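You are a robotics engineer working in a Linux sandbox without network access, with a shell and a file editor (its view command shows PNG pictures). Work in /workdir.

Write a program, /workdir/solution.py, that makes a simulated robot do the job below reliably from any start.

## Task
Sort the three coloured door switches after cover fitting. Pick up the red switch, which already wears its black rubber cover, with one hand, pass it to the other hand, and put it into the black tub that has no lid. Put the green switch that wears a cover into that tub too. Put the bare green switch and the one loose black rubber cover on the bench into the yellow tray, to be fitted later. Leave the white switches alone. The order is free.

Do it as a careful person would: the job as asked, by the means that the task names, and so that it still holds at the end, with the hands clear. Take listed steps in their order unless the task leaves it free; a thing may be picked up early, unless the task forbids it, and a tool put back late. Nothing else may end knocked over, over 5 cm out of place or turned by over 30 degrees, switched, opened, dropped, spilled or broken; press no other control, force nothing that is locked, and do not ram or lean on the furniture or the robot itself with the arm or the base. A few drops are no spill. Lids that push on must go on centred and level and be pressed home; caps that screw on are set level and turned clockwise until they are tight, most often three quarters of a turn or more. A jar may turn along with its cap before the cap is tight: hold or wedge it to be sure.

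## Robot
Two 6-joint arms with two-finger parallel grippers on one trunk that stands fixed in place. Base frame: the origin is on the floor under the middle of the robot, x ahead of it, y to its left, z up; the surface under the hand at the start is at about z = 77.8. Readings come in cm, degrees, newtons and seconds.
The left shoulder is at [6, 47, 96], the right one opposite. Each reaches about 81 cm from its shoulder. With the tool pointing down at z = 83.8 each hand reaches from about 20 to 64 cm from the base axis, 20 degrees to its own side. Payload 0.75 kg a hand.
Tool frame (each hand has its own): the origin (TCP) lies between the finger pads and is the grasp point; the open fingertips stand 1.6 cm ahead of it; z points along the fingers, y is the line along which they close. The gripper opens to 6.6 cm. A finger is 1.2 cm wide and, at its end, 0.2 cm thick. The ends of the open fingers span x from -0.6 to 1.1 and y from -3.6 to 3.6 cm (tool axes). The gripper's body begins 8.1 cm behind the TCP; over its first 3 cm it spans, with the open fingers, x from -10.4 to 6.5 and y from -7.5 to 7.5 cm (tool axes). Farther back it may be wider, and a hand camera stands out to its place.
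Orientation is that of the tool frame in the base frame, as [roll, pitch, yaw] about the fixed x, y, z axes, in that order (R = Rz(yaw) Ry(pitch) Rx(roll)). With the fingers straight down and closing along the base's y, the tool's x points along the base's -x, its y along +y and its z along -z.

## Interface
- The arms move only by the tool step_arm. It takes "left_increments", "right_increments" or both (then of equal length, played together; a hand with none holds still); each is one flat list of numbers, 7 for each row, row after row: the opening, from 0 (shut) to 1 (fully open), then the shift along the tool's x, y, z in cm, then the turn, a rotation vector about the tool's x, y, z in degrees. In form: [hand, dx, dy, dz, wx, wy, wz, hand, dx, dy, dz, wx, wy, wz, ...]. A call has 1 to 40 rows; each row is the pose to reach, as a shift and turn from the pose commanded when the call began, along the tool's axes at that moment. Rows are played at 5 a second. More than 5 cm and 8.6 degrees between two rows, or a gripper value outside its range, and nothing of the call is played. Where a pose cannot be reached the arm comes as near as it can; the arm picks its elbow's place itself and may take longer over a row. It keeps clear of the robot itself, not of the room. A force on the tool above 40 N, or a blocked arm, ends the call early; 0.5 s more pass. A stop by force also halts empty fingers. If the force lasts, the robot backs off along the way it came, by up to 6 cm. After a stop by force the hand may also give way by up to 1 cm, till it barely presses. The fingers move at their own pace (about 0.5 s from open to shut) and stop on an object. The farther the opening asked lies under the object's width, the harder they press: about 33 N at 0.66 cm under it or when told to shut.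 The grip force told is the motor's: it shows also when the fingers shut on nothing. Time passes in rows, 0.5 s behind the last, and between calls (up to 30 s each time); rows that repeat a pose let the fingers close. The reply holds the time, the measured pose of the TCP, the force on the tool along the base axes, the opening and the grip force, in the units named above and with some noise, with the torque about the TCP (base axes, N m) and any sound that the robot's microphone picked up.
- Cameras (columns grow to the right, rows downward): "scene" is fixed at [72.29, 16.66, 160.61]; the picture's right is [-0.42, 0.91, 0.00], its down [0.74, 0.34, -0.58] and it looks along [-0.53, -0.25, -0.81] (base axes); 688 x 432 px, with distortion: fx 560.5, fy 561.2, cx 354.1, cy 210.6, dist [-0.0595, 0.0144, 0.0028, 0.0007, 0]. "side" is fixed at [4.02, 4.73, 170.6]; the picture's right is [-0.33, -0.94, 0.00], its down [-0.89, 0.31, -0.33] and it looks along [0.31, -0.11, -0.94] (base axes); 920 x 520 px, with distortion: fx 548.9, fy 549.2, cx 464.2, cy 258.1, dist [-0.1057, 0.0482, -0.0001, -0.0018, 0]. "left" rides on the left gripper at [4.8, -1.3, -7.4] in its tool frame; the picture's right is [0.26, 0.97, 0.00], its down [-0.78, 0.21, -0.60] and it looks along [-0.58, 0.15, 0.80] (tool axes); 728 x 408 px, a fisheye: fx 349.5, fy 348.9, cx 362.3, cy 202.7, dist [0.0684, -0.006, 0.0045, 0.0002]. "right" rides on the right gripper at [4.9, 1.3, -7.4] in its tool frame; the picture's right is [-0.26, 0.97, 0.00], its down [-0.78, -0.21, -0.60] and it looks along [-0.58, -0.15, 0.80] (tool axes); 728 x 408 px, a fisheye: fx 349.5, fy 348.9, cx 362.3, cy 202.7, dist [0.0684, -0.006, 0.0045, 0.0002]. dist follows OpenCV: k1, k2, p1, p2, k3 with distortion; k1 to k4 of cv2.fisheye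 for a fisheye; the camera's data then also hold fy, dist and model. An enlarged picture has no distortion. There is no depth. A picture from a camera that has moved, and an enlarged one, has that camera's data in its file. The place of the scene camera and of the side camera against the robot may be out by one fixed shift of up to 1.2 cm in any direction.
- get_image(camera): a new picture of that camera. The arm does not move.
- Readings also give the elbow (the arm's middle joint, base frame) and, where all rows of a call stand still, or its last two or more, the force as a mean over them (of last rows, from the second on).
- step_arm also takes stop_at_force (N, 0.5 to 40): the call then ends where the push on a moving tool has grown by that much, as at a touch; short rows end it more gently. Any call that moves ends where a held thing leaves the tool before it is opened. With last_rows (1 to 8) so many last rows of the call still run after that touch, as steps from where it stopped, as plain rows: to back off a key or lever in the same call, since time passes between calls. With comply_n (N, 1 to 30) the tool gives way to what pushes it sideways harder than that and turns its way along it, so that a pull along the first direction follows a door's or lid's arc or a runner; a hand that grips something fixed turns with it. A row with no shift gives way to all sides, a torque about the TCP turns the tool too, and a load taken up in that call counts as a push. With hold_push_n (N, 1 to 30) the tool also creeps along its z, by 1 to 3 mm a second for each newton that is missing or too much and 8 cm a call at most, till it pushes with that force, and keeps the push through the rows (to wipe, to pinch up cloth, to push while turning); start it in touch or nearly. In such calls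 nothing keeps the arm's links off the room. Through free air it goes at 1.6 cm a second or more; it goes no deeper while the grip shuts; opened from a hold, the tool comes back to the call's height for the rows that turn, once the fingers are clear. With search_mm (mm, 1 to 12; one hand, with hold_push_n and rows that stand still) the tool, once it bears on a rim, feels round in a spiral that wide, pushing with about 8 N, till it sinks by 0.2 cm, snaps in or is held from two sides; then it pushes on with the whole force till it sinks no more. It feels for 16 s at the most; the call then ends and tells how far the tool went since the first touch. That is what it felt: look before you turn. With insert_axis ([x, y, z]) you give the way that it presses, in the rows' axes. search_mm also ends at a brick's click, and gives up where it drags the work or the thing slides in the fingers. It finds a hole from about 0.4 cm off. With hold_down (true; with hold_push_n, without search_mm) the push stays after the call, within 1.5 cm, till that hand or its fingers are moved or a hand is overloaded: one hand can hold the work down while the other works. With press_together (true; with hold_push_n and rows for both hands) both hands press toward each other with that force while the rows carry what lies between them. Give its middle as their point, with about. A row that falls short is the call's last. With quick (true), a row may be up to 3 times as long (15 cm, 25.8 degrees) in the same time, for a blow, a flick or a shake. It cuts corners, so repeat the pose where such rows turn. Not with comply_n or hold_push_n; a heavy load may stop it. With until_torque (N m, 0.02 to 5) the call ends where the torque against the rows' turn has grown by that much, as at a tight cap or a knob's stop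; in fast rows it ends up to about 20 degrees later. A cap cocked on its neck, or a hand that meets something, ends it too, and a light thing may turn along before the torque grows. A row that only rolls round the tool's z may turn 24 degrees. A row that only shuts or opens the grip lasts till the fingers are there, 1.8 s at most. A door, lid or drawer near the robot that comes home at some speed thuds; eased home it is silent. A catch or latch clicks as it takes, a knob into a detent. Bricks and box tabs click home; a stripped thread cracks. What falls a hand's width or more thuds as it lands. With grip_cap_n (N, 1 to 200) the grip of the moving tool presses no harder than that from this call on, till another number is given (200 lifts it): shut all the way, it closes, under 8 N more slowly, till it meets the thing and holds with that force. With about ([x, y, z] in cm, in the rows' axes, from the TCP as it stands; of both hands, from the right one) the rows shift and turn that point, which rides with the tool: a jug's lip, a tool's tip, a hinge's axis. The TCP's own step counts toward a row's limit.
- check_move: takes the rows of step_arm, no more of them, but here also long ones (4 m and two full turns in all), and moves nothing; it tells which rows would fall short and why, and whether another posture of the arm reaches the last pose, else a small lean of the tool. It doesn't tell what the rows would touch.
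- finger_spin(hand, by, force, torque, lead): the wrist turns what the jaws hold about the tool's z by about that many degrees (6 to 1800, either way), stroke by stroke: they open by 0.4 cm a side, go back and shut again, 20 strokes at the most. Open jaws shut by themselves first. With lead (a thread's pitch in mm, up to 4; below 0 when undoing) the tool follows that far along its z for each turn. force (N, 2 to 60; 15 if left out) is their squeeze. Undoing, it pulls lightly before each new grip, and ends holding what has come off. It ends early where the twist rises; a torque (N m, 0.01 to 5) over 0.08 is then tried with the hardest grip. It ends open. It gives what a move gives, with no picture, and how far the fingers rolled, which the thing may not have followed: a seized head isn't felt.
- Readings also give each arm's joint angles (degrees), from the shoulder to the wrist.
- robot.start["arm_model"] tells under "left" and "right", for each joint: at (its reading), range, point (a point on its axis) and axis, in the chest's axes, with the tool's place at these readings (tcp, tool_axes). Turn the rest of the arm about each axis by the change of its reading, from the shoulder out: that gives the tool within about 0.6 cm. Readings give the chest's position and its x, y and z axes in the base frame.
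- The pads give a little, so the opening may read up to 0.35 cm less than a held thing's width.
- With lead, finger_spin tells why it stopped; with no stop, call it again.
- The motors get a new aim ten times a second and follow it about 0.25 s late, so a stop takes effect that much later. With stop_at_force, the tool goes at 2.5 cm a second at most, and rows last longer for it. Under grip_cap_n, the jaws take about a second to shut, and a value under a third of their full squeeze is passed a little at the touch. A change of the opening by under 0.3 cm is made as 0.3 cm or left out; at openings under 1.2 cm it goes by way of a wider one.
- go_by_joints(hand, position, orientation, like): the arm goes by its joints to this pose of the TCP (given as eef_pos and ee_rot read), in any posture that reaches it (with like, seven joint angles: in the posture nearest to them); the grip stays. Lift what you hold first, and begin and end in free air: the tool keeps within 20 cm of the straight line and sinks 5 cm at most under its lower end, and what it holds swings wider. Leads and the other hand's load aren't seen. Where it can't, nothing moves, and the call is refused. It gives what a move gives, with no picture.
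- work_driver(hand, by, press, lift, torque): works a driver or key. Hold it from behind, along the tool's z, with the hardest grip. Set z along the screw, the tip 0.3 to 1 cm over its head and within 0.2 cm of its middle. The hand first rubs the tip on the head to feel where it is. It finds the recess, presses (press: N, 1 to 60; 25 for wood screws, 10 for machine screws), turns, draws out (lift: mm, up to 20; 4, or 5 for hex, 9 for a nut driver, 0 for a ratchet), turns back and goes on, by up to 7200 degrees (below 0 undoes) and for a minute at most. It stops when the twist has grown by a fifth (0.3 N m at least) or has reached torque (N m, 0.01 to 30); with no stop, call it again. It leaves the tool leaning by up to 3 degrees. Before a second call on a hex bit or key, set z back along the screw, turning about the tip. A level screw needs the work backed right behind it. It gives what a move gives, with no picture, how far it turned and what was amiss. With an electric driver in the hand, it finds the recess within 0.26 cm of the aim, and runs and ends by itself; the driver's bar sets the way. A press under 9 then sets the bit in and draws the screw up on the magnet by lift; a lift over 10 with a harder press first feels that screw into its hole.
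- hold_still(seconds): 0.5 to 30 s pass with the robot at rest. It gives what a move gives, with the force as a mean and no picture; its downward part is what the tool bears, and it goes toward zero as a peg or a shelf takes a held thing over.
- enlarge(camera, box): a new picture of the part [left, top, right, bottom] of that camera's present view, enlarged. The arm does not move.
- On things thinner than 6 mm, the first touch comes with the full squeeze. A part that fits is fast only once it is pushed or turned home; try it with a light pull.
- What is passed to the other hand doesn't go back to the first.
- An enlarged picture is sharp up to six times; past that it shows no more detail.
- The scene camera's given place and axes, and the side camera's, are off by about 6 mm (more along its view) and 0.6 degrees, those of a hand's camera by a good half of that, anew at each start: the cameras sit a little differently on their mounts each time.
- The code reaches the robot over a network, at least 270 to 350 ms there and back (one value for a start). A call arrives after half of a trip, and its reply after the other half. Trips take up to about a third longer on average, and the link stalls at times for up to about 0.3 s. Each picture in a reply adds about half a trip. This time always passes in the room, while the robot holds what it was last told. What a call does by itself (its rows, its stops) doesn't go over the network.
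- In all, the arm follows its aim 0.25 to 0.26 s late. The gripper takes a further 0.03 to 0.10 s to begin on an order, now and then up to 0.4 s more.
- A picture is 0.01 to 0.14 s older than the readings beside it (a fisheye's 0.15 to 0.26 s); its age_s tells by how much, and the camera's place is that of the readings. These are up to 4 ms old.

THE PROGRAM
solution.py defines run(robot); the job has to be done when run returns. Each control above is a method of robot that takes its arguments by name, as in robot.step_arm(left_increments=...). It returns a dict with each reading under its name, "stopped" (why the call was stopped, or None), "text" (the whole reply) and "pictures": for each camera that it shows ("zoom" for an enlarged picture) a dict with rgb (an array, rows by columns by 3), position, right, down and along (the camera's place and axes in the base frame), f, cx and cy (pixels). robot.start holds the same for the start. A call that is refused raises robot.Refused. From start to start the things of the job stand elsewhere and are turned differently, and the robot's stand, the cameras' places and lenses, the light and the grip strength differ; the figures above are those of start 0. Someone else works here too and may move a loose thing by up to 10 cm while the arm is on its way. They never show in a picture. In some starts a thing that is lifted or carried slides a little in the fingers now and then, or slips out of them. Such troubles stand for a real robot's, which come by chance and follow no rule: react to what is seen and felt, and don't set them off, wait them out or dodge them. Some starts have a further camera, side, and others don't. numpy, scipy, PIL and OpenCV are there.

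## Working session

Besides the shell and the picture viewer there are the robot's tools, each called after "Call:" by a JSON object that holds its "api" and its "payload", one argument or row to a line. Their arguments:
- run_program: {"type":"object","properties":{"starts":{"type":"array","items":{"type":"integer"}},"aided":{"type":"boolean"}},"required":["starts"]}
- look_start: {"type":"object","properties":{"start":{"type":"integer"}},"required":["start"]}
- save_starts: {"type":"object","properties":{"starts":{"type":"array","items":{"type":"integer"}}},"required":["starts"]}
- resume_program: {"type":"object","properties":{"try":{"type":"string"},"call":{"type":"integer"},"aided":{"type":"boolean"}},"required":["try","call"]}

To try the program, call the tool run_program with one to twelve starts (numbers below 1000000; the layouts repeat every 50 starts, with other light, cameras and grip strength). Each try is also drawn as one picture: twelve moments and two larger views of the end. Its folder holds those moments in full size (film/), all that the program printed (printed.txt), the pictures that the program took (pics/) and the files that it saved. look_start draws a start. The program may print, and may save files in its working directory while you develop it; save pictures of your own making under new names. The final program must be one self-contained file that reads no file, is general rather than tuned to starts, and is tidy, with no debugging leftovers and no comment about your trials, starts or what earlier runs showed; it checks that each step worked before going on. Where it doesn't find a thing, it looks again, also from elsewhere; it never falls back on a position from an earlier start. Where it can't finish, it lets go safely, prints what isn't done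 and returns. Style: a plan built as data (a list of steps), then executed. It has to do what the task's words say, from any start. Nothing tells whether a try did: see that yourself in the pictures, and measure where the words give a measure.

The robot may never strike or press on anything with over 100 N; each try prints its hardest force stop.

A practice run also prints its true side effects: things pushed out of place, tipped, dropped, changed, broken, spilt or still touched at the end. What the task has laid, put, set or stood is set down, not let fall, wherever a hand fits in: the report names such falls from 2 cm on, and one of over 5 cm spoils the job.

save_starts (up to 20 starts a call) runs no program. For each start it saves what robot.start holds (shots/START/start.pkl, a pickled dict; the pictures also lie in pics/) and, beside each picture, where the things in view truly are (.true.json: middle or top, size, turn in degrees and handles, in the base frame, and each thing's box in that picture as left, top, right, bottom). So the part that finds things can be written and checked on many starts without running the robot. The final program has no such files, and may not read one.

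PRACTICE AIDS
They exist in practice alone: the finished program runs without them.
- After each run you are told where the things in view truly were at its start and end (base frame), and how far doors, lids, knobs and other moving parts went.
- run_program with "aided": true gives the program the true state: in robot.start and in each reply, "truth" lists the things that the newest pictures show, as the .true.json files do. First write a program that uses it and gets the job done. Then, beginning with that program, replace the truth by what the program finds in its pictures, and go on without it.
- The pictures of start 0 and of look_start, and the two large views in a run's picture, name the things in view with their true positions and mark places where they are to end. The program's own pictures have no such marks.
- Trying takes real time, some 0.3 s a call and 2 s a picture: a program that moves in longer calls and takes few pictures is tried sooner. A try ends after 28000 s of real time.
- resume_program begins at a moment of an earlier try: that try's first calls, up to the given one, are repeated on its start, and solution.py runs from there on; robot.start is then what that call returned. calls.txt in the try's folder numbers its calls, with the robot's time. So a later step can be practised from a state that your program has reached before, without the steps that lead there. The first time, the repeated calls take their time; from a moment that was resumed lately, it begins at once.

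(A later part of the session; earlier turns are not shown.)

```bash
cd /workdir && cat src/c_robot.py src/d_planning.py
```

```text
# ---------------------------------------------------------------- arms and cameras

JOINT_LIMITS = np.array([(-120, 140), (-98, 66), (24, 155), (-140, 140), (6, 123), (-173, 173)]).T
JOINT_PLAY = np.array([0.5, 1.9, 0.9, 0.5, 0.5, 0.5])  # what friction swallows at a reversal
TRAVEL_Z = BENCH_Z + 9.0  # a hand and its load cross the bench above this, clear of every rim
GRIP_FORCE = 18
Load = namedtuple("Load", "part pose width")  # the pose is in the tool frame


class Chain:
    """Kinematics of one arm, from the model that the robot reports."""

    def __init__(self, start, hand):
        model = start["arm_model"][hand]
        chest = pose(np.transpose(start["chest axes"]), start["chest position"])
        self.used = np.ptp(model["range"], axis=1) > 0
        self.rest = np.array(model["at"])[self.used]
        self.points = place(chest, model["point"])[self.used]
        self.axes = np.array([unit(chest[:3, :3] @ a) for a in np.array(model["axis"])[self.used]])
        axes = Rotation.from_matrix(np.transpose(model["tool_axes"])).as_matrix()
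        self.tool = chest @ pose(axes, model["tcp"])
        self.shoulder, elbow, wrist = self.points[[1, 2, 4]]
        self.wrist = place(inv(self.tool), wrist)
        self.span = 0.995 * (norm(elbow - self.shoulder) + norm(wrist - elbow))

    def forward(self, joints):
        """The tool's pose, and the point and axis of each joint."""
        link, points, axes = np.eye(4), [], []
        spins = turn(self.axes * (joints - self.rest)[:, None])
        for point, axis, spin in zip(self.points, self.axes, spins):
            points.append(place(link, point))
            axes.append(link[:3, :3] @ axis)
            link = link @ pose(spin, point - spin @ point)
        return link @ self.tool, np.array(points), np.array(axes)

    def approach(self, target, joints):
        """The joints nearest to the given ones that reach a pose, and by how much they miss it."""
        for _ in range(25):
            tool, points, axes = self.forward(joints)
            error = np.r_[target[:3, 3] - tool[:3, 3], 20 * np.radians(turn_between(tool, target))]
            if norm(error) < 0.005:
                break
            slopes = np.hstack([np.cross(axes, tool[:3, 3] - points), 20 * axes])
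            step = np.degrees(np.linalg.solve(slopes @ slopes.T + np.eye(6) / 50, slopes @ error))
            joints = joints + step * min(1, 20 / np.abs(step).max())
        return joints, norm(error)

    def within_span(self, target):
        return norm(place(target, self.wrist) - self.shoulder) < self.span

    def solve(self, target):
        """Joints for a pose with the elbow up and the wrist unflipped, or None."""
        if not self.within_span(target):
            return None
        tool, _, axes = self.forward(self.rest)
        seed = self.rest + np.eye(6)[5] * (turn_between(tool, target) @ axes[5])
        joints, miss = self.approach(target, seed)
        joints = (joints + 180) % 360 - 180
        within = np.array_equal(joints, np.clip(joints, *JOINT_LIMITS))
        return joints if within and miss < 0.05 else None

    def strain(self, *targets):
        """Cost of working near the joints' limits; infinite if a pose is out of reach."""
        worst = 0
        for target in targets:
            joints = self.solve(target)
            if joints is None:
                return np.inf
            worst = max(worst, 4 * ramp(np.abs(JOINT_LIMITS - joints).min(), 24, 0) ** 2)
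        return worst


class Arm:
    """One arm with its gripper. Moves make up for the joints' friction and check where they end."""

    def __init__(self, robot, hand):
        self.robot, self.hand, self.chain = robot, hand, Chain(robot.start, hand)
        self.opening, self.load, self.slack = FULL_OPENING, None, np.zeros(6)
        self.read(robot.start)
        side = np.sign(self.chain.shoulder[1])
        self.parking = pose(FINGERS_DOWN, (30, 34 * side, BENCH_Z + 28))

    def read(self, reply):
        axes = Rotation.from_euler("xyz", reply[f"{self.hand}_ee_rot"], degrees=True).as_matrix()
        self.tool = pose(axes, reply[f"{self.hand}_eef_pos"])
        self.angles = np.array(reply[f"{self.hand}_joint angles"])[self.chain.used]
        self.width = reply[f"{self.hand}_gripper_width"]

    def joints(self):
        return self.chain.approach(self.tool, self.angles)[0]

    def solids(self):
        """Convex solids that together enclose the arm."""
        _, points, _ = self.chain.forward(self.angles)
        links = [np.vstack([end + box(*[(-5, 5)] * 3) for end in points[list(ends)]])
                 for ends in ((1, 2), (2, 4), (4, 5))]
        return links + [place(self.tool, piece) for piece in finger_pieces(self.width) + [PALM]]

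    def raised(self, tool):
        """The pose lifted until the hand and its load are at travel height."""
        points = Gripper.at(self.opening if self.load is None else self.load.width).corners
        if self.load:
            points = np.vstack([points, place(self.load.pose, PARTS[self.load.part].corners)])
        return shifted(tool, Z * max(TRAVEL_Z - place(tool, points)[:, 2].min(), 0))

    def send(self, rows):
        value = self.opening / FULL_OPENING
        flat = [round(float(number), 4) for row in rows for number in (value, *row)]
        reply = self.robot.step_arm(**{f"{self.hand}_increments": flat}, grip_cap_n=GRIP_FORCE)
        self.read(reply)
        return reply["stopped"]

    def lost_load(self):
        return self.load is not None and self.width < 0.45 * self.load.width

    def set_opening(self, opening):
        """Open to a width, or with 0 shut the fingers, and wait till they rest."""
        self.opening, before = min(opening, FULL_OPENING), np.inf
        for _ in range(4):
            if min(abs(self.width - before), abs(self.width - self.opening)) < 0.1:
                return
            before = self.width
            self.send([np.zeros(6)] * 3)

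    def release(self):
        width, self.load = self.load.width, None
        self.set_opening(width + RELEASE_ROOM)

    def joint_path(self, target, pace):
        """Rows of joints that carry the TCP along a straight line, easing in and out."""
        start, goal = self.joints(), self.chain.solve(target)
        if goal is None:
            raise Failed(f"the {self.hand} hand cannot reach {target[:3, 3].round(1)}")
        line = target[:3, 3] - self.tool[:3, 3]
        blend = [self.chain.forward(start + (goal - start) * s)[0] for s in np.linspace(0, 1, 9)]
        swing = 8 * max(norm(turn_between(a, b)) for a, b in zip(blend, blend[1:]))
        count = int(1.5 * max(norm(line) / pace, swing / 4.5)) + 2
        path = []
        for time in np.linspace(0, 1, count + 1)[1:]:
            share = time * time * (3 - 2 * time)
            joints = start + (goal - start) * share
            way = pose(self.chain.forward(joints)[0][:3, :3], self.tool[:3, 3] + line * share)
            path.append(self.chain.approach(way, joints)[0])
        return path + path[-1:]

    def follow(self, path):
        """Play rows of joints, each led by the slack that its joint has to take up."""
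        start = self.joints()
        slacks = [self.slack]
        for step in np.diff([start] + path, axis=0):
            slacks.append(np.clip(slacks[-1] + 15 * step, -JOINT_PLAY / 2, JOINT_PLAY / 2))
        aims = np.array([start] + path) + slacks
        origin = inv(self.chain.forward(aims[0])[0])
        steps = [origin @ self.chain.forward(aim)[0] for aim in aims[1:]]
        stopped = self.send([np.r_[step[:3, 3], turn_between(np.eye(4), step)] for step in steps])
        now = self.joints()
        row = np.argmin(norm(aims - slacks - now, axis=1)) if stopped else -1
        stuck = np.clip(aims[row] - now, -JOINT_PLAY / 2, JOINT_PLAY / 2)
        self.slack = np.where(np.abs(now - start) > 0.3, slacks[row], stuck)
        if self.lost_load():
            raise Failed(f"the {self.load.part} has left the {self.hand} hand")
        if stopped:
            raise Failed(f"the {self.hand} arm was stopped: {stopped}")

    def miss(self, target):
        return max(norm(target[:3, 3] - self.tool[:3, 3]), norm(turn_between(self.tool, target)) / 6)

    def move(self, target, pace=2.8, tolerance=0.7, passes=3):
        for _ in range(passes):
            if self.miss(target) < tolerance:
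                return
            path = self.joint_path(target, pace)
            for first in range(0, len(path), 34):
                self.follow(path[first:first + 34])
            if self.miss(target) > 2.5:
                raise Failed(f"the {self.hand} hand ends {self.miss(target):.1f} cm off its aim")

    def ease_to(self, target):
        """One slow move. If something stops the hand short, take the push off and say so."""
        way = unit(target[:3, 3] - self.tool[:3, 3])
        self.follow(self.joint_path(target, 0.6))
        short = (target[:3, 3] - self.tool[:3, 3]) @ way
        if short > 0.28:
            self.send([np.r_[-short * way @ self.tool[:3, :3], 0, 0, 0]] * 2)
        return short > 0.28

    def rise(self):
        self.move(self.raised(self.tool), pace=1.8, tolerance=1.0)

    def withdraw(self):
        """Rise from wherever the hand is, forgetting a load that is gone."""
        self.send([np.zeros(6)])
        if self.lost_load():
            self.load = None
        self.rise()

    def travel(self, target, bend=None):
        """Rise, cross the bench (by way of a bend, if given) and come down to the target."""
        self.rise()
        if bend is not None:
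            self.move(self.raised(pose(self.tool[:3, :3], bend)), tolerance=1.5)
        self.move(self.raised(target), tolerance=1.0)
        self.move(target, pace=1.8)

    def park(self):
        if self.miss(self.parking) > 2:
            self.travel(self.parking)


class Camera:
    """A fixed camera. Its views mask the arms."""

    def __init__(self, robot, name, arms):
        self.robot, self.name, self.arms = robot, name, arms
        self.gains = white_balance(robot.start["pictures"][name])
        self.lens = View(robot.start["pictures"][name], self.gains)

    def develop(self, picture):
        view = View(picture, self.gains)
        view.hide([solid for arm in self.arms for solid in arm.solids()])
        return view

    def view(self):
        return self.develop(self.robot.get_image(camera=self.name)["pictures"][self.name])

    def close_view(self, point, radius=5.0):
        """An enlarged view round a point."""
        size = np.array(self.lens.hidden.shape[::-1])
        half = int(np.clip(radius * self.lens.scale(point), 30, size.min() / 2))
        middle = np.clip(self.lens.project(point), half, size - half).astype(int)
        corners = [int(value) for value in (*(middle - half), *(middle + half))]
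        view = self.develop(self.robot.enlarge(camera=self.name, box=corners)["pictures"]["zoom"])
        return view.shrunk(min(1.0, 70 / view.scale(point)))


class HandCamera(Camera):
    """The camera on a hand. Its place on the mount is found from how it sees the fingers."""

    def __init__(self, robot, arm, other):
        super().__init__(robot, arm.hand, [other])
        self.arm = arm
        self.told_mount = self.mount = inv(arm.tool) @ self.lens.pose
        self.finger_sights = [(copy.copy(self.lens), arm.width)]

    def calibrate(self):
        picture = self.robot.get_image(camera=self.name)["pictures"][self.name]
        self.finger_sights.append((View(picture, self.gains), self.arm.width))
        for view, _ in self.finger_sights:
            view.pose = self.told_mount
        fingers, support = calibrate_on_fingers(self.finger_sights)
        self.mount = inv(fingers) @ self.told_mount
        return support

    def develop(self, picture):
        self.arm.tool = camera_pose(picture) @ inv(self.told_mount)
        view = View(picture, self.gains)
        view.pose = self.arm.tool @ self.mount
        view.hide([place(self.arm.tool, along_edges(piece, 0.5))
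                   for piece in finger_pieces(self.arm.width)])
        return view

    def close_view(self, point, radius=5.0):
        self.lens.pose = self.arm.tool @ self.mount
        return super().close_view(point, radius)


# ---------------------------------------------------------------- choosing poses for the hands

PAD_X = 0.3  # the middle line of the finger pads, along the tool's x
BITE = 0.9  # how far the fingertips reach past a grip point
TIP_CLEARANCE = 0.15  # between the fingertips and the surface under a part
LOOK_DISTANCE = 12
Grasp = namedtuple("Grasp", "grip pose")  # the tool's pose in the part's frame


def cheapest(options, further_costs):
    """The best of (cost, option) pairs and its whole cost; None if there is no possible one.

    further_costs(option) yields more costs, which are worked out only while the option can win.
    """
    best, least = None, np.inf
    for cost, option in sorted(options, key=lambda pair: pair[0]):
        if cost >= least:
            break
        for cost in itertools.accumulate(further_costs(option), initial=cost):
            if cost >= least:
                break
        else:
            best, least = option, cost
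    return best, least


def crowding(gap, wanted):
    return np.inf if gap < 0.2 else 6 * ramp(gap, wanted, 0) ** 2


def looking_at(point, axes, distance=LOOK_DISTANCE):
    """Tool pose from which the hand camera sees a point in the clear, ahead of the fingers."""
    return pose(axes, point - axes @ (-0.2 * distance, 0, distance))


def leaning_hands(tilts, yaws):
    """(tilt, tool axes) for fingers that point down or lean in one of eight directions."""
    for tilt, yaw in itertools.product(tilts, yaws):
        for heading in range(0, 360, 45) if tilt else [0]:
            yield tilt, turn(turn(Z * heading) @ X * tilt) @ turn(Z * yaw) @ FINGERS_DOWN


def plan_look(arm, point, distance):
    options = [(tilt / 15 + norm(turn_between(arm.tool, pose(axes))) / 180,
                looking_at(point, axes, distance))
               for tilt, axes in leaning_hands((0, 15, 30, 40), range(0, 360, 90))]
    return cheapest(options, lambda tool: [arm.chain.strain(arm.raised(tool))])[0]


def grasp_along(grip, across, along):
    axes = np.column_stack([np.cross(across, along), across, along])
    return Grasp(grip, pose(axes, grip.point - axes @ (PAD_X, 0, FINGERTIP[2] - BITE)))


def awkwardness(shape, grasp):
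    """Cost of fingers that meet the part off the grip, may hit it coming in, or hide it."""
    closed = Gripper.at(grasp.grip.width).gap(grasp.pose, shape.surface)
    opened = Gripper.at(min(grasp.grip.width + JAW_ROOM, FULL_OPENING)).gap(grasp.pose, shape.surface)
    hidden = ramp(place(inv(grasp.pose), shape.centre)[0], 0, -1.5)
    return 8 * max(-closed, 0) + crowding(opened, 1.0) + hidden


def resting_down(shape, where):
    """The way down in a lying part's own frame: its nearest resting side's, if that is near."""
    down = where[:3, :3].T @ -Z
    nearest = min(shape.downs, key=lambda side: angle(side, down))
    return unit(nearest) if angle(nearest, down) < 12 else down


def grasps_from_above(shape, where, names):
    """(cost, grasp) pairs for a lying part, with the fingertips just clear of the surface."""
    down = resting_down(shape, where)
    floor = (shape.corners @ down).max()
    leans = (0, 12, -12, 24, -24, 35, -35)
    for grip, side, lean in itertools.product(shape.grips, (1, -1), leans):
        across = side * grip.axis
        if grip.name in names and abs(across @ down) < 0.6:
            along = turn(across * lean) @ unit(down - across * (across @ down))
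            grasp = grasp_along(grip, across, along)
            tips = place(grasp.pose, Gripper.at(grip.width + JAW_ROOM).corners)
            lift = max((tips @ down).max() - floor + TIP_CLEARANCE, 0) / (along @ down)
            if lift < BITE + 0.25:
                cost = names[grip.name] + (angle(along, down) / 20) ** 2 + lift
                yield cost, Grasp(grip, backed_off(grasp.pose, lift))


def plan_grasp(arm, shape, where, names, obstacles, failed):
    """Best grasp of a lying part among the named grips (name: cost), unlike those that failed."""
    def further_costs(grasp):
        tool, hand = where @ grasp.pose, Gripper.at(min(grasp.grip.width + JAW_ROOM, FULL_OPENING))
        way = [tool, backed_off(tool, 3), backed_off(tool, 6), shifted(tool, 3 * Z)]
        look = looking_at(place(where, shape.centre), tool[:3, :3])
        yield awkwardness(shape, grasp) + norm(turn_between(arm.tool, tool)) / 300
        yield sum(norm(turn_between(grasp.pose, other.pose)) < 20 for other in failed)
        yield crowding(min(hand.gap(step, obstacles) for step in way), 1.6)
        yield arm.chain.strain(tool, arm.raised(tool), look)

    return cheapest(grasps_from_above(shape, where, names), further_costs)


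def plan_set_down(arm, spots, walls, neighbours):
    """Tool pose that lays the load on one of the (cost, floor point) spots, as flat as can be."""
    shape, hand = PARTS[arm.load.part], Gripper.at(arm.load.width)
    corners, centre = place(arm.load.pose, shape.corners), place(arm.load.pose, shape.centre)
    body = place(arm.load.pose, shape.surface[::12])
    wall_tree, neighbour_tree = cKDTree(walls[:, :2]), cKDTree(neighbours[:, :2])
    options = []
    for tilt, axes in leaning_hands((0, 12, 24, 34), range(0, 360, 30)):
        offset = axes @ centre
        offset[2] = (np.vstack([corners, hand.corners]) @ axes[2]).min()
        drop = centre @ axes[2] - offset[2]
        cost = 1.5 * drop + (tilt / 30) ** 2 + norm(turn_between(arm.tool, pose(axes))) / 200
        options += [(cost + extra, pose(axes, spot - offset)) for extra, spot in spots]

    def further_costs(tool):
        yield 0 if arm.chain.within_span(shifted(tool, 9 * Z)) else np.inf
        outline = place(tool, body)[:, :2]
        yield crowding(wall_tree.query(outline)[0].min(), 3.0)
        yield 5 * ramp(neighbour_tree.query(outline)[0].min(), 1.5, 0) ** 2
        yield 5 * ramp(hand.gap(tool, neighbours), 1.5, 0) ** 2
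        yield crowding(min(hand.gap(tool, walls), hand.gap(shifted(tool, 3 * Z), walls)), 3.0)
        yield arm.chain.strain(tool, shifted(tool, 9 * Z))

    return cheapest(options, further_costs)


def spots_inside(container, where):
    """Floor points of a container, best off the middle so that two parts have room."""
    length, width = container.half - 4
    return [(0.6 * max(3 - abs(x), 0), place(where, (x, y, container.floor)))
            for x in np.linspace(-length, length, 7) for y in np.linspace(-width, width, 5)]


def plan_meeting(giver, taker, spots, obstacles):
    """Where the giver holds its load out, and the taker's grasp: the hands meet in a V."""
    load, shape = giver.load, PARTS[giver.load.part]
    holding, giver_hand = inv(load.pose), Gripper.at(load.width + RELEASE_ROOM)
    in_the_way = place(holding, giver_hand.surface())
    grasps = []
    for grip, side, roll in itertools.product(BODY_GRIPS, (1, -1), range(0, 360, 15)):
        grasp = grasp_along(grip, side * grip.axis, turn(grip.axis * roll) @ Y)
        along, spread = grasp.pose[:3, 2], angle(grasp.pose[:3, 2], holding[:3, 2])
        if 70 < spread < 125:
            hand = Gripper.at(grip.width + JAW_ROOM)
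            boot_first = 4 * max(along[1], 0)
            grasps.append((awkwardness(shape, grasp) + boot_first + abs(spread - 90) / 30
                           + crowding(hand.gap(grasp.pose, in_the_way), 1.2), grasp))
    sideways = unit(giver.chain.shoulder - taker.chain.shoulder)
    options = []
    for cost, grasp in sorted(grasps, key=lambda pair: pair[0])[:4]:
        giving, taking = holding[:3, 2], grasp.pose[:3, 2]
        for heading, lean in itertools.product((0, 20, -20), (0, 12, -12)):
            level = Rotation.align_vectors([-Z, sideways], [unit(giving + taking), unit(taking - giving)])
            axes = turn(Z * heading) @ turn(X * lean) @ level[0].as_matrix()
            for extra, spot in spots:
                part = giver.raised(pose(axes, spot - axes @ shape.centre) @ holding) @ load.pose
                options.append((cost + extra + (abs(heading) + abs(lean)) / 40, (part, grasp)))

    def further_costs(option):
        part, grasp = option
        giving, taking = part @ holding, part @ grasp.pose
        gap = min(giver_hand.gap(giving, obstacles), Gripper.at(FULL_OPENING).gap(taking, obstacles))
        yield crowding(gap, 2.5)
        yield giver.chain.strain(giving, backed_off(giving, 7))
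        yield taker.chain.strain(taking, looking_at(part[:3, 3], taking[:3, :3]))

    return cheapest(options, further_costs)


def plan_bend(start, end, container, where):
    """A point to go by so that a load stays away from above a container; None if there is no need."""
    def cost(bend):
        way = np.vstack([np.linspace(start, bend, 12), np.linspace(bend, end, 12)])
        return (norm(bend - start) + norm(end - bend)
                + 4 * max(container.depth_inside(where, way).max() + 5, 0))

    corners = place(where, box(*[(-half - 5, half + 5) for half in container.half], [0]))
    bends = [np.r_[corner[:2], start[2]] for corner in corners if corner[0] > min(start[0], end[0]) - 1]
    best = min([start] + bends, key=cost)
    return best if cost(best) < cost(start) - 1 else None
```

```bash
cd /workdir && cat src/e_job.py dev/tail.py dev/build.sh
```

```text
# ---------------------------------------------------------------- the job

Step = namedtuple("Step", "action part container", defaults=(None, None))
Sighting = namedtuple("Sighting", "pose camera")

GOOD_FIT = 0.45
TRIES = 7  # failures allowed for each part
PLAIN_GRIPS = {"body": 0, "middle": 0, "tab": 1.5, "ends": 2}  # name: cost
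PASSING_GRIPS = {"tab": 0}  # leaves the body free for the other hand
LOOKOUTS = np.array([(x, y, BENCH_Z + 1) for x in (32, 43, 54) for y in (3, -20, 26, -40, 44)])


def build_plan():
    routes = [("bare green switch", "tray", ("pick", "put", "inspect")),
              ("loose cover", "tray", ("pick", "put", "inspect")),
              ("covered green switch", "tub", ("pick", "put", "inspect")),
              ("red switch", "tub", ("pick", "hand_over", "put", "inspect"))]
    return ([Step("prepare")]
            + [Step(action, part, container) for part, container, actions in routes for action in actions]
            + [Step("inspect", part, container) for part, container, _ in routes[:-1]]
            + [Step("clear_hands")])


class Job:
    """Carries out a plan. A step raises Failed if it did not work, and its part is begun again."""

    def __init__(self, robot, plan):
        self.plan, self.setbacks = plan, (Failed, robot.Refused)
        left, right = self.arms = Arm(robot, "left"), Arm(robot, "right")
        self.other = {left: right, right: left}
        self.eyes = {arm: HandCamera(robot, arm, self.other[arm]) for arm in self.arms}
        self.fixed = [Camera(robot, name, self.arms) for name in ("scene", "side")
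                      if name in robot.start["pictures"]]
        self.containers = {}  # name: Sighting
        self.origins = {}  # part: the bench point it was first taken from
        self.stowed = {}  # part: (container, pose in that container)
        self.takers = {}  # part: the arm it has been passed to
        self.offsets = defaultdict(lambda: np.zeros(3))  # (arm, camera): arm's minus camera's measure
        self.false_leads = defaultdict(list)  # (part, camera): places a closer look did not bear out
        self.failed_grasps = defaultdict(list)

    def execute(self):
        """Work through the plan; give the steps that could not be done."""
        queue, failures, undone = list(self.plan), Counter(), []
        while queue:
            step = queue.pop(0)
            try:
                getattr(self, step.action)(step)
            except self.setbacks as setback:
                print(f"{step.action} {step.part or ''}: {setback}")
                failures[step.part] += 1
                self.on_each_arm(Arm.withdraw)
                if failures[step.part] < TRIES:
                    before = self.plan[:self.plan.index(step)]
                    queue = [s for s in before if s.part and s.part == step.part] + [step] + queue
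                else:
                    undone.append(step)
                    queue = [s for s in queue if s.part != step.part or s.part is None]
                    self.on_each_arm(self.put_back)
        return undone

    def on_each_arm(self, action):
        for arm in self.arms:
            try:
                action(arm)
            except self.setbacks as setback:
                print(f"{action.__name__}: {setback}")

    # ------------------------------------------------------------ finding things

    def holder(self, part):
        return next((arm for arm in self.arms if arm.load and arm.load.part == part), None)

    def vantages(self, points=LOOKOUTS, distances=(22,)):
        """Cameras to look through: the fixed ones, then a free hand's over each of the points."""
        yield from self.fixed
        for distance, point in itertools.product(distances, points):
            for arm in sorted(self.arms, key=lambda arm: norm(arm.chain.shoulder - point)):
                lookout = plan_look(arm, point, distance) if arm.load is None else None
                if lookout is not None:
                    self.other[arm].park()
                    arm.set_opening(FULL_OPENING)
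                    arm.travel(lookout)
                    yield self.eyes[arm]
                    break

    @staticmethod
    def identify(part, camera, spots):
        """Pose of a part that an enlarged view shows at one of the spots, or None."""
        shape = PARTS[part]
        for spot in spots[:3]:
            view = camera.close_view(spot)
            fit = measure_lying(shape, spot, view)
            rivals = (measure_lying(other, spot, view) for other in PARTS.values()
                      if other.colour == shape.colour and other is not shape)
            if (fit.score > GOOD_FIT and all(merit(rival) < merit(fit) for rival in rivals)
                    and not (shape.colour == "black" and sits_on_switch(fit.pose, view))):
                return fit.pose
        return None

    def find_part(self, part):
        for camera in self.vantages():
            spots = [spot for spot in spots_of(PARTS[part].colour, camera.view())
                     if all(norm(spot - lead) > 2.5 for lead in self.false_leads[part, camera])]
            where = self.identify(part, camera, spots)
            if where is not None:
                return Sighting(where, camera)
        self.false_leads.clear()
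        raise Failed(f"no camera shows the {part}")

    def update_container(self, name, camera, view):
        """Confirm a container's place in a view or measure it anew; tell whether it was seen."""
        shape, last = CONTAINERS[name], self.containers.get(name)
        if last and last.camera is camera and camera in self.fixed:
            fit = rate(shape, last.pose, view)
            if fit.score > 0.6 and fit.seen > 0.3:
                return True
        fit = measure_container(shape, view)
        if fit.score > GOOD_FIT and fit.seen > 0.55:
            self.containers[name] = Sighting(fit.pose, camera)
            return True
        return False

    def find_containers(self, names, cameras):
        for camera in cameras:
            view = camera.view()
            names = [name for name in names if not self.update_container(name, camera, view)]
            if not names:
                return True
        return False

    def container_for(self, arm, name, view=None):
        """A container's pose as this arm's readings have it, refined by a view from its hand."""
        where, camera = self.containers[name]
        where = shifted(where, self.offsets[arm, camera])
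        if view is not None:
            fit = refine(CONTAINERS[name], where, view, (2, 2, 3, 1.2, 1.2, 0.4), reach=1.6)
            if fit.score > GOOD_FIT and fit.seen > 0.15:
                return fit.pose
        return where

    def contents(self, name, where):
        """Surface points of the parts that have been laid in a container."""
        return np.vstack([np.empty((0, 3))] + [
            place(where @ inside, PARTS[part].surface)
            for part, (container, inside) in self.stowed.items() if container == name])

    def obstacles(self, arm, view=None):
        places = {name: self.container_for(arm, name, view) for name in CONTAINERS}
        return np.vstack([points for name, where in places.items() for points in
                          (place(where, CONTAINERS[name].surface), self.contents(name, where))])

    def measure(self, arm, part, expected):
        shape = PARTS[part]
        return measure_again(shape, expected, self.eyes[arm].close_view(place(expected, shape.centre)))

    # ------------------------------------------------------------ gripping and letting go

    def close_in(self, arm, part, where, grasp):
        """Bring the open fingers round a part, measuring it anew as they come nearer."""
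        for standoff in (6, 2.5):
            arm.move(backed_off(where @ grasp.pose, standoff), pace=1.2, tolerance=0.3, passes=2)
            where, score, _ = self.measure(arm, part, where)
            if score < GOOD_FIT:
                raise Failed(f"the {part} is no longer where it was seen")
        touching = arm.ease_to(where @ grasp.pose)
        fit = self.measure(arm, part, where)
        if fit.score > GOOD_FIT and fit.seen > 0.3:
            where = fit.pose
        if arm.miss(where @ grasp.pose) > 0.9:
            raise Failed(f"the {arm.hand} fingers are not round the {part}")
        if arm.miss(where @ grasp.pose) > 0.3 and not touching:
            arm.ease_to(where @ grasp.pose)
        return where

    @staticmethod
    def grip(arm, part, where, grasp):
        inside, wanted = inv(arm.tool) @ where, grasp.grip.width
        arm.set_opening(0)
        width = arm.width
        if abs(width + 0.1 - wanted) > 0.3 + 0.1 * wanted:
            arm.set_opening(wanted + JAW_ROOM)
            raise Failed(f"the fingers shut to {width} cm on a part {wanted} cm wide")
        arm.load = Load(part, shifted(inside, -Y * place(inside, grasp.grip.point)[1]), wanted)

    def check_grip(self, arm):
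        """See how the load sits in the fingers now."""
        fit = self.measure(arm, arm.load.part, arm.tool @ arm.load.pose)
        if fit.score > GOOD_FIT and fit.seen > 0.3:
            arm.load = arm.load._replace(pose=inv(arm.tool) @ fit.pose)

    @staticmethod
    def set_down(arm, target):
        """Lower the load till it meets the surface, let go and rise; give the pose it was left in."""
        arm.move(shifted(target, 1.8 * Z), pace=1.2, tolerance=0.5)
        for height in (0.6, 0, -0.6, -1.2):
            if arm.ease_to(shifted(target, height * Z)):
                break
        if arm.tool[2, 3] - target[2, 3] > 1.5:
            raise Failed(f"the {arm.hand} hand met something above the floor")
        where = arm.tool @ arm.load.pose
        arm.release()
        arm.rise()
        return where

    def put_back(self, arm):
        """Lay a load that cannot be delivered where a part has lain."""
        if arm.load:
            spots = [(part != arm.load.part, spot) for part, spot in self.origins.items()]
            target, _ = plan_set_down(arm, spots, self.obstacles(arm), np.empty((0, 3)))
            if target is None:
                raise Failed(f"there is no place to lay the {arm.load.part}")
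            arm.travel(arm.raised(target))
            self.set_down(arm, target)

    # ------------------------------------------------------------ the steps

    def prepare(self, _):
        for arm in self.arms:
            arm.park()
            arm.set_opening(2.5)
            if self.eyes[arm].calibrate() < 0.5:
                raise Failed(f"the {arm.hand} camera does not show its fingers clearly")

    def clear_hands(self, _=None):
        for arm in self.arms:
            arm.park()

    def choose_picker(self, step, where, grips):
        """The arm that grasps the part best and can go on with it, and its grasp."""
        options = []
        for arm in [self.takers[step.part]] if step.part in self.takers else self.arms:
            grasp, cost = plan_grasp(arm, PARTS[step.part], where, grips, self.obstacles(arm),
                                     self.failed_grasps[step.part])
            carrier = self.other[arm] if grips is PASSING_GRIPS else arm
            distance = norm(self.containers[step.container].pose[:3, 3] - carrier.chain.shoulder)
            options.append((cost + max(distance - 60, 0), (arm, grasp)))
        choice, _ = cheapest(options, lambda _: [])
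        if choice is None:
            raise Failed(f"no hand that may take the {step.part} reaches it")
        return choice

    def pick(self, step):
        part, shape = step.part, PARTS[step.part]
        if self.holder(part):
            return
        self.stowed.pop(part, None)
        self.clear_hands()
        if not self.find_containers(CONTAINERS, self.vantages()):
            raise Failed("no camera shows both the tub and the tray")
        seen, camera = self.find_part(part)
        to_pass = step._replace(action="hand_over") in self.plan and part not in self.takers
        grips = PASSING_GRIPS if to_pass else PLAIN_GRIPS
        arm, grasp = self.choose_picker(step, seen, grips)

        self.other[arm].park()
        arm.set_opening(FULL_OPENING)
        middle = place(seen, shape.centre)
        arm.travel(arm.raised(looking_at(middle, (seen @ grasp.pose)[:3, :3])))
        view = self.eyes[arm].view()
        spots = sorted(spots_of(shape.colour, view), key=lambda spot: norm(spot - middle))
        where = self.identify(part, self.eyes[arm], [s for s in spots if norm(s - middle) < 6])
        if where is None:
            self.false_leads[part, camera].append(middle)
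            raise Failed(f"the {arm.hand} camera does not show the {part} where it was seen")

        grasp, _ = plan_grasp(arm, shape, where, grips, self.obstacles(arm, view),
                              self.failed_grasps[part])
        if grasp is None:
            raise Failed(f"there is no room for the fingers round the {part}")
        arm.set_opening(grasp.grip.width + JAW_ROOM)
        arm.travel(arm.raised(backed_off(where @ grasp.pose, 7)))
        self.failed_grasps[part].append(grasp)
        where = self.close_in(arm, part, where, grasp)
        self.grip(arm, part, where, grasp)
        self.failed_grasps[part].pop()

        offset = place(where, shape.centre) - middle
        if camera in self.fixed and norm(offset) < 3.5 and norm(turn_between(seen, where)) < 15:
            self.offsets[arm, camera] = offset
        self.origins.setdefault(part, np.r_[place(where, shape.centre)[:2], BENCH_Z])
        arm.rise()
        self.check_grip(arm)

    def meeting_spots(self, giver, taker):
        """(cost, point) pairs over free bench, where a dropped part would be found again."""
        nearest_x = min(origin[0] for origin in self.origins.values())
        spots = []
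        for x, y in itertools.product(nearest_x + np.array([0, 3, 6, 10]), range(-15, 22, 3)):
            spot = np.array([x, y, BENCH_Z])
            room = min(-CONTAINERS[name].depth_inside(self.container_for(giver, name), spot)
                       for name in CONTAINERS)
            far = max(norm(spot - arm.chain.shoulder) for arm in (giver, taker))
            spots.append((3 * ramp(room, 8, 0) ** 2 + far / 20, spot))
        return sorted(spots, key=lambda pair: pair[0])[:15]

    def hand_over(self, step):
        part, giver = step.part, self.holder(step.part)
        if part in self.takers:
            return
        taker = self.other[giver]
        meeting, _ = plan_meeting(giver, taker, self.meeting_spots(giver, taker), self.obstacles(giver))
        if meeting is None:
            raise Failed(f"the hands cannot meet at the {part}")
        where, grasp = meeting
        taker.park()
        giver.travel(where @ inv(giver.load.pose))
        where = giver.tool @ giver.load.pose
        taker.set_opening(grasp.grip.width + JAW_ROOM)
        taker.travel(looking_at(where[:3, 3], (where @ grasp.pose)[:3, :3]))
        fit = measure_again(PARTS[part], where, self.eyes[taker].close_view(where[:3, 3], 7), reach=4)
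        if fit.score < GOOD_FIT:
            raise Failed(f"the {taker.hand} camera does not show the {part} in the other hand")
        try:
            self.grip(taker, part, self.close_in(taker, part, fit.pose, grasp), grasp)
        except Failed:
            taker.move(backed_off(taker.tool, 8), pace=1.2)
            raise
        self.takers[part] = taker
        giver.release()
        giver.move(backed_off(giver.tool, 7), pace=1.0)
        giver.park()
        self.check_grip(taker)

    def hover(self, arm, name):
        """Carry the load over a container; give the container's pose and the tool's for laying it."""
        container, (wrong,) = CONTAINERS[name], set(CONTAINERS) - {name}
        where = self.container_for(arm, name)
        for _ in range(4):
            target, _ = plan_set_down(arm, spots_inside(container, where),
                                      place(where, container.surface), self.contents(name, where))
            if target is None:
                raise Failed(f"the {arm.hand} hand cannot reach into the {name}")
            above, planned, held = arm.raised(target), where, arm.load.pose
            arm.travel(above, plan_bend(arm.tool[:3, 3], above[:3, 3], CONTAINERS[wrong],
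                                        self.container_for(arm, wrong)))
            self.check_grip(arm)
            if not self.find_containers([name], self.fixed):
                arm.park()
                self.find_containers([name], self.vantages())
                arm.travel(above)
            where = self.container_for(arm, name, self.eyes[arm].view())
            shift = where[:3, 3] - planned[:3, 3]
            slide = np.abs(place(held, PARTS[arm.load.part].corners)
                           - place(arm.load.pose, PARTS[arm.load.part].corners)).max()
            if norm(shift) < 2.5 and abs(where[:3, 0] @ planned[:3, 0]) > 0.99 and slide < 0.6:
                return where, shifted(target, shift)
        raise Failed(f"the {name} is not seen twice in the same place")

    def put(self, step):
        arm = self.holder(step.part)
        self.other[arm].park()
        where, target = self.hover(arm, step.container)
        arm.move(arm.raised(target), tolerance=0.6)
        self.stowed[step.part] = step.container, inv(where) @ self.set_down(arm, target)

    def inspect(self, step):
        """Make sure that the part lies in its container, from above if no fixed camera shows it."""
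        part, name = step.part, step.container
        colour, container = PARTS[part].colour, CONTAINERS[name]
        self.clear_hands()
        self.find_containers([name], self.fixed)
        point = place(self.containers[name].pose @ self.stowed[part][1], PARTS[part].centre)
        for camera in self.vantages([point], (16, 24)):
            view = camera.view()
            fit = refine(container, self.containers[name].pose, view, (2, 2, 5, 2, 2, 0.4), reach=2.0)
            where = fit.pose if fit.score > GOOD_FIT else self.containers[name].pose
            spots = [spot for spot in spots_of(colour, view) if container.depth_inside(where, spot) > 0.7]
            if spots and (colour != "black" or self.identify(part, camera, spots) is not None):
                return
        raise Failed(f"the {part} is not seen in the {name}")


def run(robot):
    undone = Job(robot, build_plan()).execute()
    for step in undone:
        print(f"NOT DONE: {step.action} {step.part or ''}")
    if not undone:
        print("All four parts are sorted.")


# ================================================================ development only
import pickle as _pk, time as _time, os as _os
np.set_printoptions(precision=2, suppress=True, linewidth=200)
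_state = {"n": 0, "clock": 0, "truth": None, "log": []}
def _say(*a): print(f"[{_state['clock']:6.1f}]", *a)
def _overlay(view, items, tag):
    im = np.clip(view.rgb, 0, 255).astype(np.uint8).copy()
    cs, _ = cv2.findContours(view.hidden, cv2.RETR_LIST, cv2.CHAIN_APPROX_NONE); cv2.drawContours(im, cs, -1, (0, 120, 255), 1)
    for shape, T in items:
        e, _ = border(shape, T, view)
        for u in e.pixels: cv2.circle(im, (int(round(u[0])), int(round(u[1]))), 1, (255, 0, 255), -1)
    _state["n"] += 1
    cv2.putText(im, tag, (4, im.shape[0] - 8), 0, 0.6, (0, 255, 255), 2)
    cv2.imwrite(f"fit_{_state['n']:03d}.jpg", im[..., ::-1]); return _state["n"]
_depth = [0]
def _wrap_fit(name):
    inner = globals()[name]
    def outer(shape, *a, **k):
        _depth[0] += 1
        try: fit = inner(shape, *a, **k)
        finally: _depth[0] -= 1
        if _depth[0] == 0:
            view = [x for x in a if isinstance(x, View)][0]; who = [n for n, s in SHAPES.items() if s is shape][0]
            n = _overlay(view, [(shape, fit.pose)], f"{who} {fit.score:.2f} {fit.seen:.2f}")
            exp = [x for x in a if isinstance(x, np.ndarray) and x.shape == (4, 4)]
            d = f" moved {place(fit.pose, shape.centre) - place(exp[0], shape.centre)} rot {turn_between(exp[0], fit.pose).round(0)}" if exp else f" x {fit.pose[:3,0]} y {fit.pose[:3,1]}"
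            _say(f"   #{n} {name} {who} sc {fit.score:.2f} seen {fit.seen:.2f} at {place(fit.pose, shape.centre)}{d}")
            _state["log"].append((n, name, who, [x for x in a if not isinstance(x, View)], k, getattr(view, "source", None), fit.pose, fit.score))
        return fit
    globals()[name] = outer
for _n in ("rate", "refine", "measure_lying", "measure_again", "measure_container"): _wrap_fit(_n)
def _wrap(cls, name, before=None, after=None):
    inner = getattr(cls, name)
    def outer(self, *a, **k):
        if before: before(self, *a, **k)
        r = inner(self, *a, **k)
        if after: after(self, r, *a, **k)
        return r
    outer.__name__ = name; setattr(cls, name, outer)
for _n in ("prepare", "pick", "hand_over", "put", "inspect", "clear_hands"):
    _wrap(Job, _n, before=lambda s, step=None: step and _say("=====", *[x for x in step if x]))
def _after_move(arm, r, target, **k):
    if k.get("tolerance", 1) < 0.45: _say(f"   {arm.hand} at {arm.tool[:3,3]} err {arm.tool[:3,3]-target[:3,3]} rot {norm(turn_between(arm.tool,target)):.1f} F {_state['r'][arm.hand+'_ft_force']}")
_wrap(Arm, "move", after=_after_move)
_wrap(Arm, "set_opening", after=lambda arm, r, o: o < 6.5 and _say(f"   {arm.hand} opening {o:.1f} -> {arm.width} force {_state['r'][arm.hand+'_grasp_force']} F {_state['r']['left_ft_force']} {_state['r']['right_ft_force']}"))
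_wrap(HandCamera, "calibrate", after=lambda c, r: _say(f"   calib {c.name} {r:.2f} {c.mount[:3,3]-c.told_mount[:3,3]}"))
_wrap(Job, "close_in", before=lambda s, arm, part, where, grasp: _say(f"   grasp {arm.hand} {grasp.grip.name} axis {grasp.grip.axis} along {grasp.pose[:3,2]} q {arm.chain.solve(where@grasp.pose)}"))
_wrap(Job, "hover", after=lambda s, r, arm, name: _say(f"   set_down {r[1][:3,3]} z {r[1][:3,2]} q {arm.chain.solve(r[1])}"))
_wrap(Arm, "ease_to", after=lambda arm, r, t: _say(f"   {arm.hand} ease {arm.tool[:3,3]} err {arm.tool[:3,3]-t[:3,3]} rot {norm(turn_between(arm.tool,t)):.1f} touch {r} F {_state['r'][arm.hand+'_ft_force']}"))
def _tag_view(cam, view, picture): view.source = (_state["pic"], cam.name, cam.gains, view.pose, np.packbits(view.hidden))
for _c in (Camera, HandCamera): _wrap(_c, "develop", after=_tag_view)
class _Robot:
    def __init__(s, robot): s._r = robot; s.start = robot.start; s.Refused = robot.Refused; s.calls = 0; s.pics = []
    def __getattr__(s, name):
        def call(**k):
            r = getattr(s._r, name)(**k); s.calls += 1
            if "clock" in r: _state["clock"] = r["clock"]; _state["r"] = r
            if r.get("stopped"): _say("   STOPPED call", s.calls, r["stopped"], "|", r["text"].split("\n")[0][:200])
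            elif "microphone" in r["text"] or "sound" in r["text"] or "heard" in r["text"]: _say("   SOUND", r["text"][-200:])
            for p in r.get("pictures", {}).values():
                q = {k: v for k, v in p.items() if k != "rgb"}; q["png"] = cv2.imencode(".jpg", p["rgb"], [1, 97])[1]
                s.pics.append(q); _state["pic"] = len(s.pics) - 1
            return r
        return call
_print = print
def print(*a):
    if not str(a[0]).startswith("["): _state.setdefault("fails", []).append(f"{_state['clock']} {a[0]}")
    _state.setdefault("lines", []).append(" ".join(map(str, a)))
_run = run
def run(robot):
    _state["r"] = robot.start; r = _Robot(robot); t0 = _time.process_time()
    _say("cameras", list(robot.start["pictures"]))
    try: _run(r)
    finally:
        _say("failures:", _state.get("fails"))
        _say("calls", r.calls, "pics", len(r.pics), "cpu", round(_time.process_time() - t0))
        open("trace.txt", "w").write("\n".join(_state["lines"])); _print("\n".join(_state.get("fails", [])))
        _pk.dump((_state["log"], r.pics), open("fits.pkl", "wb"))
#!/bin/sh
cd /workdir
if [ "$1" = final ]; then cat src/*.py > solution.py; else cat src/*.py dev/tail.py > solution.py; fi
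python3 -m pyflakes solution.py 2>/dev/null; python3 -c "import solution" && wc -l solution.py; rm -rf __pycache__
```

```bash
cd /workdir && sh dev/build.sh && ls runs
```

```text
1533 solution.py
003_start0
004_start0
004_start7
005_start0
006_start0
```

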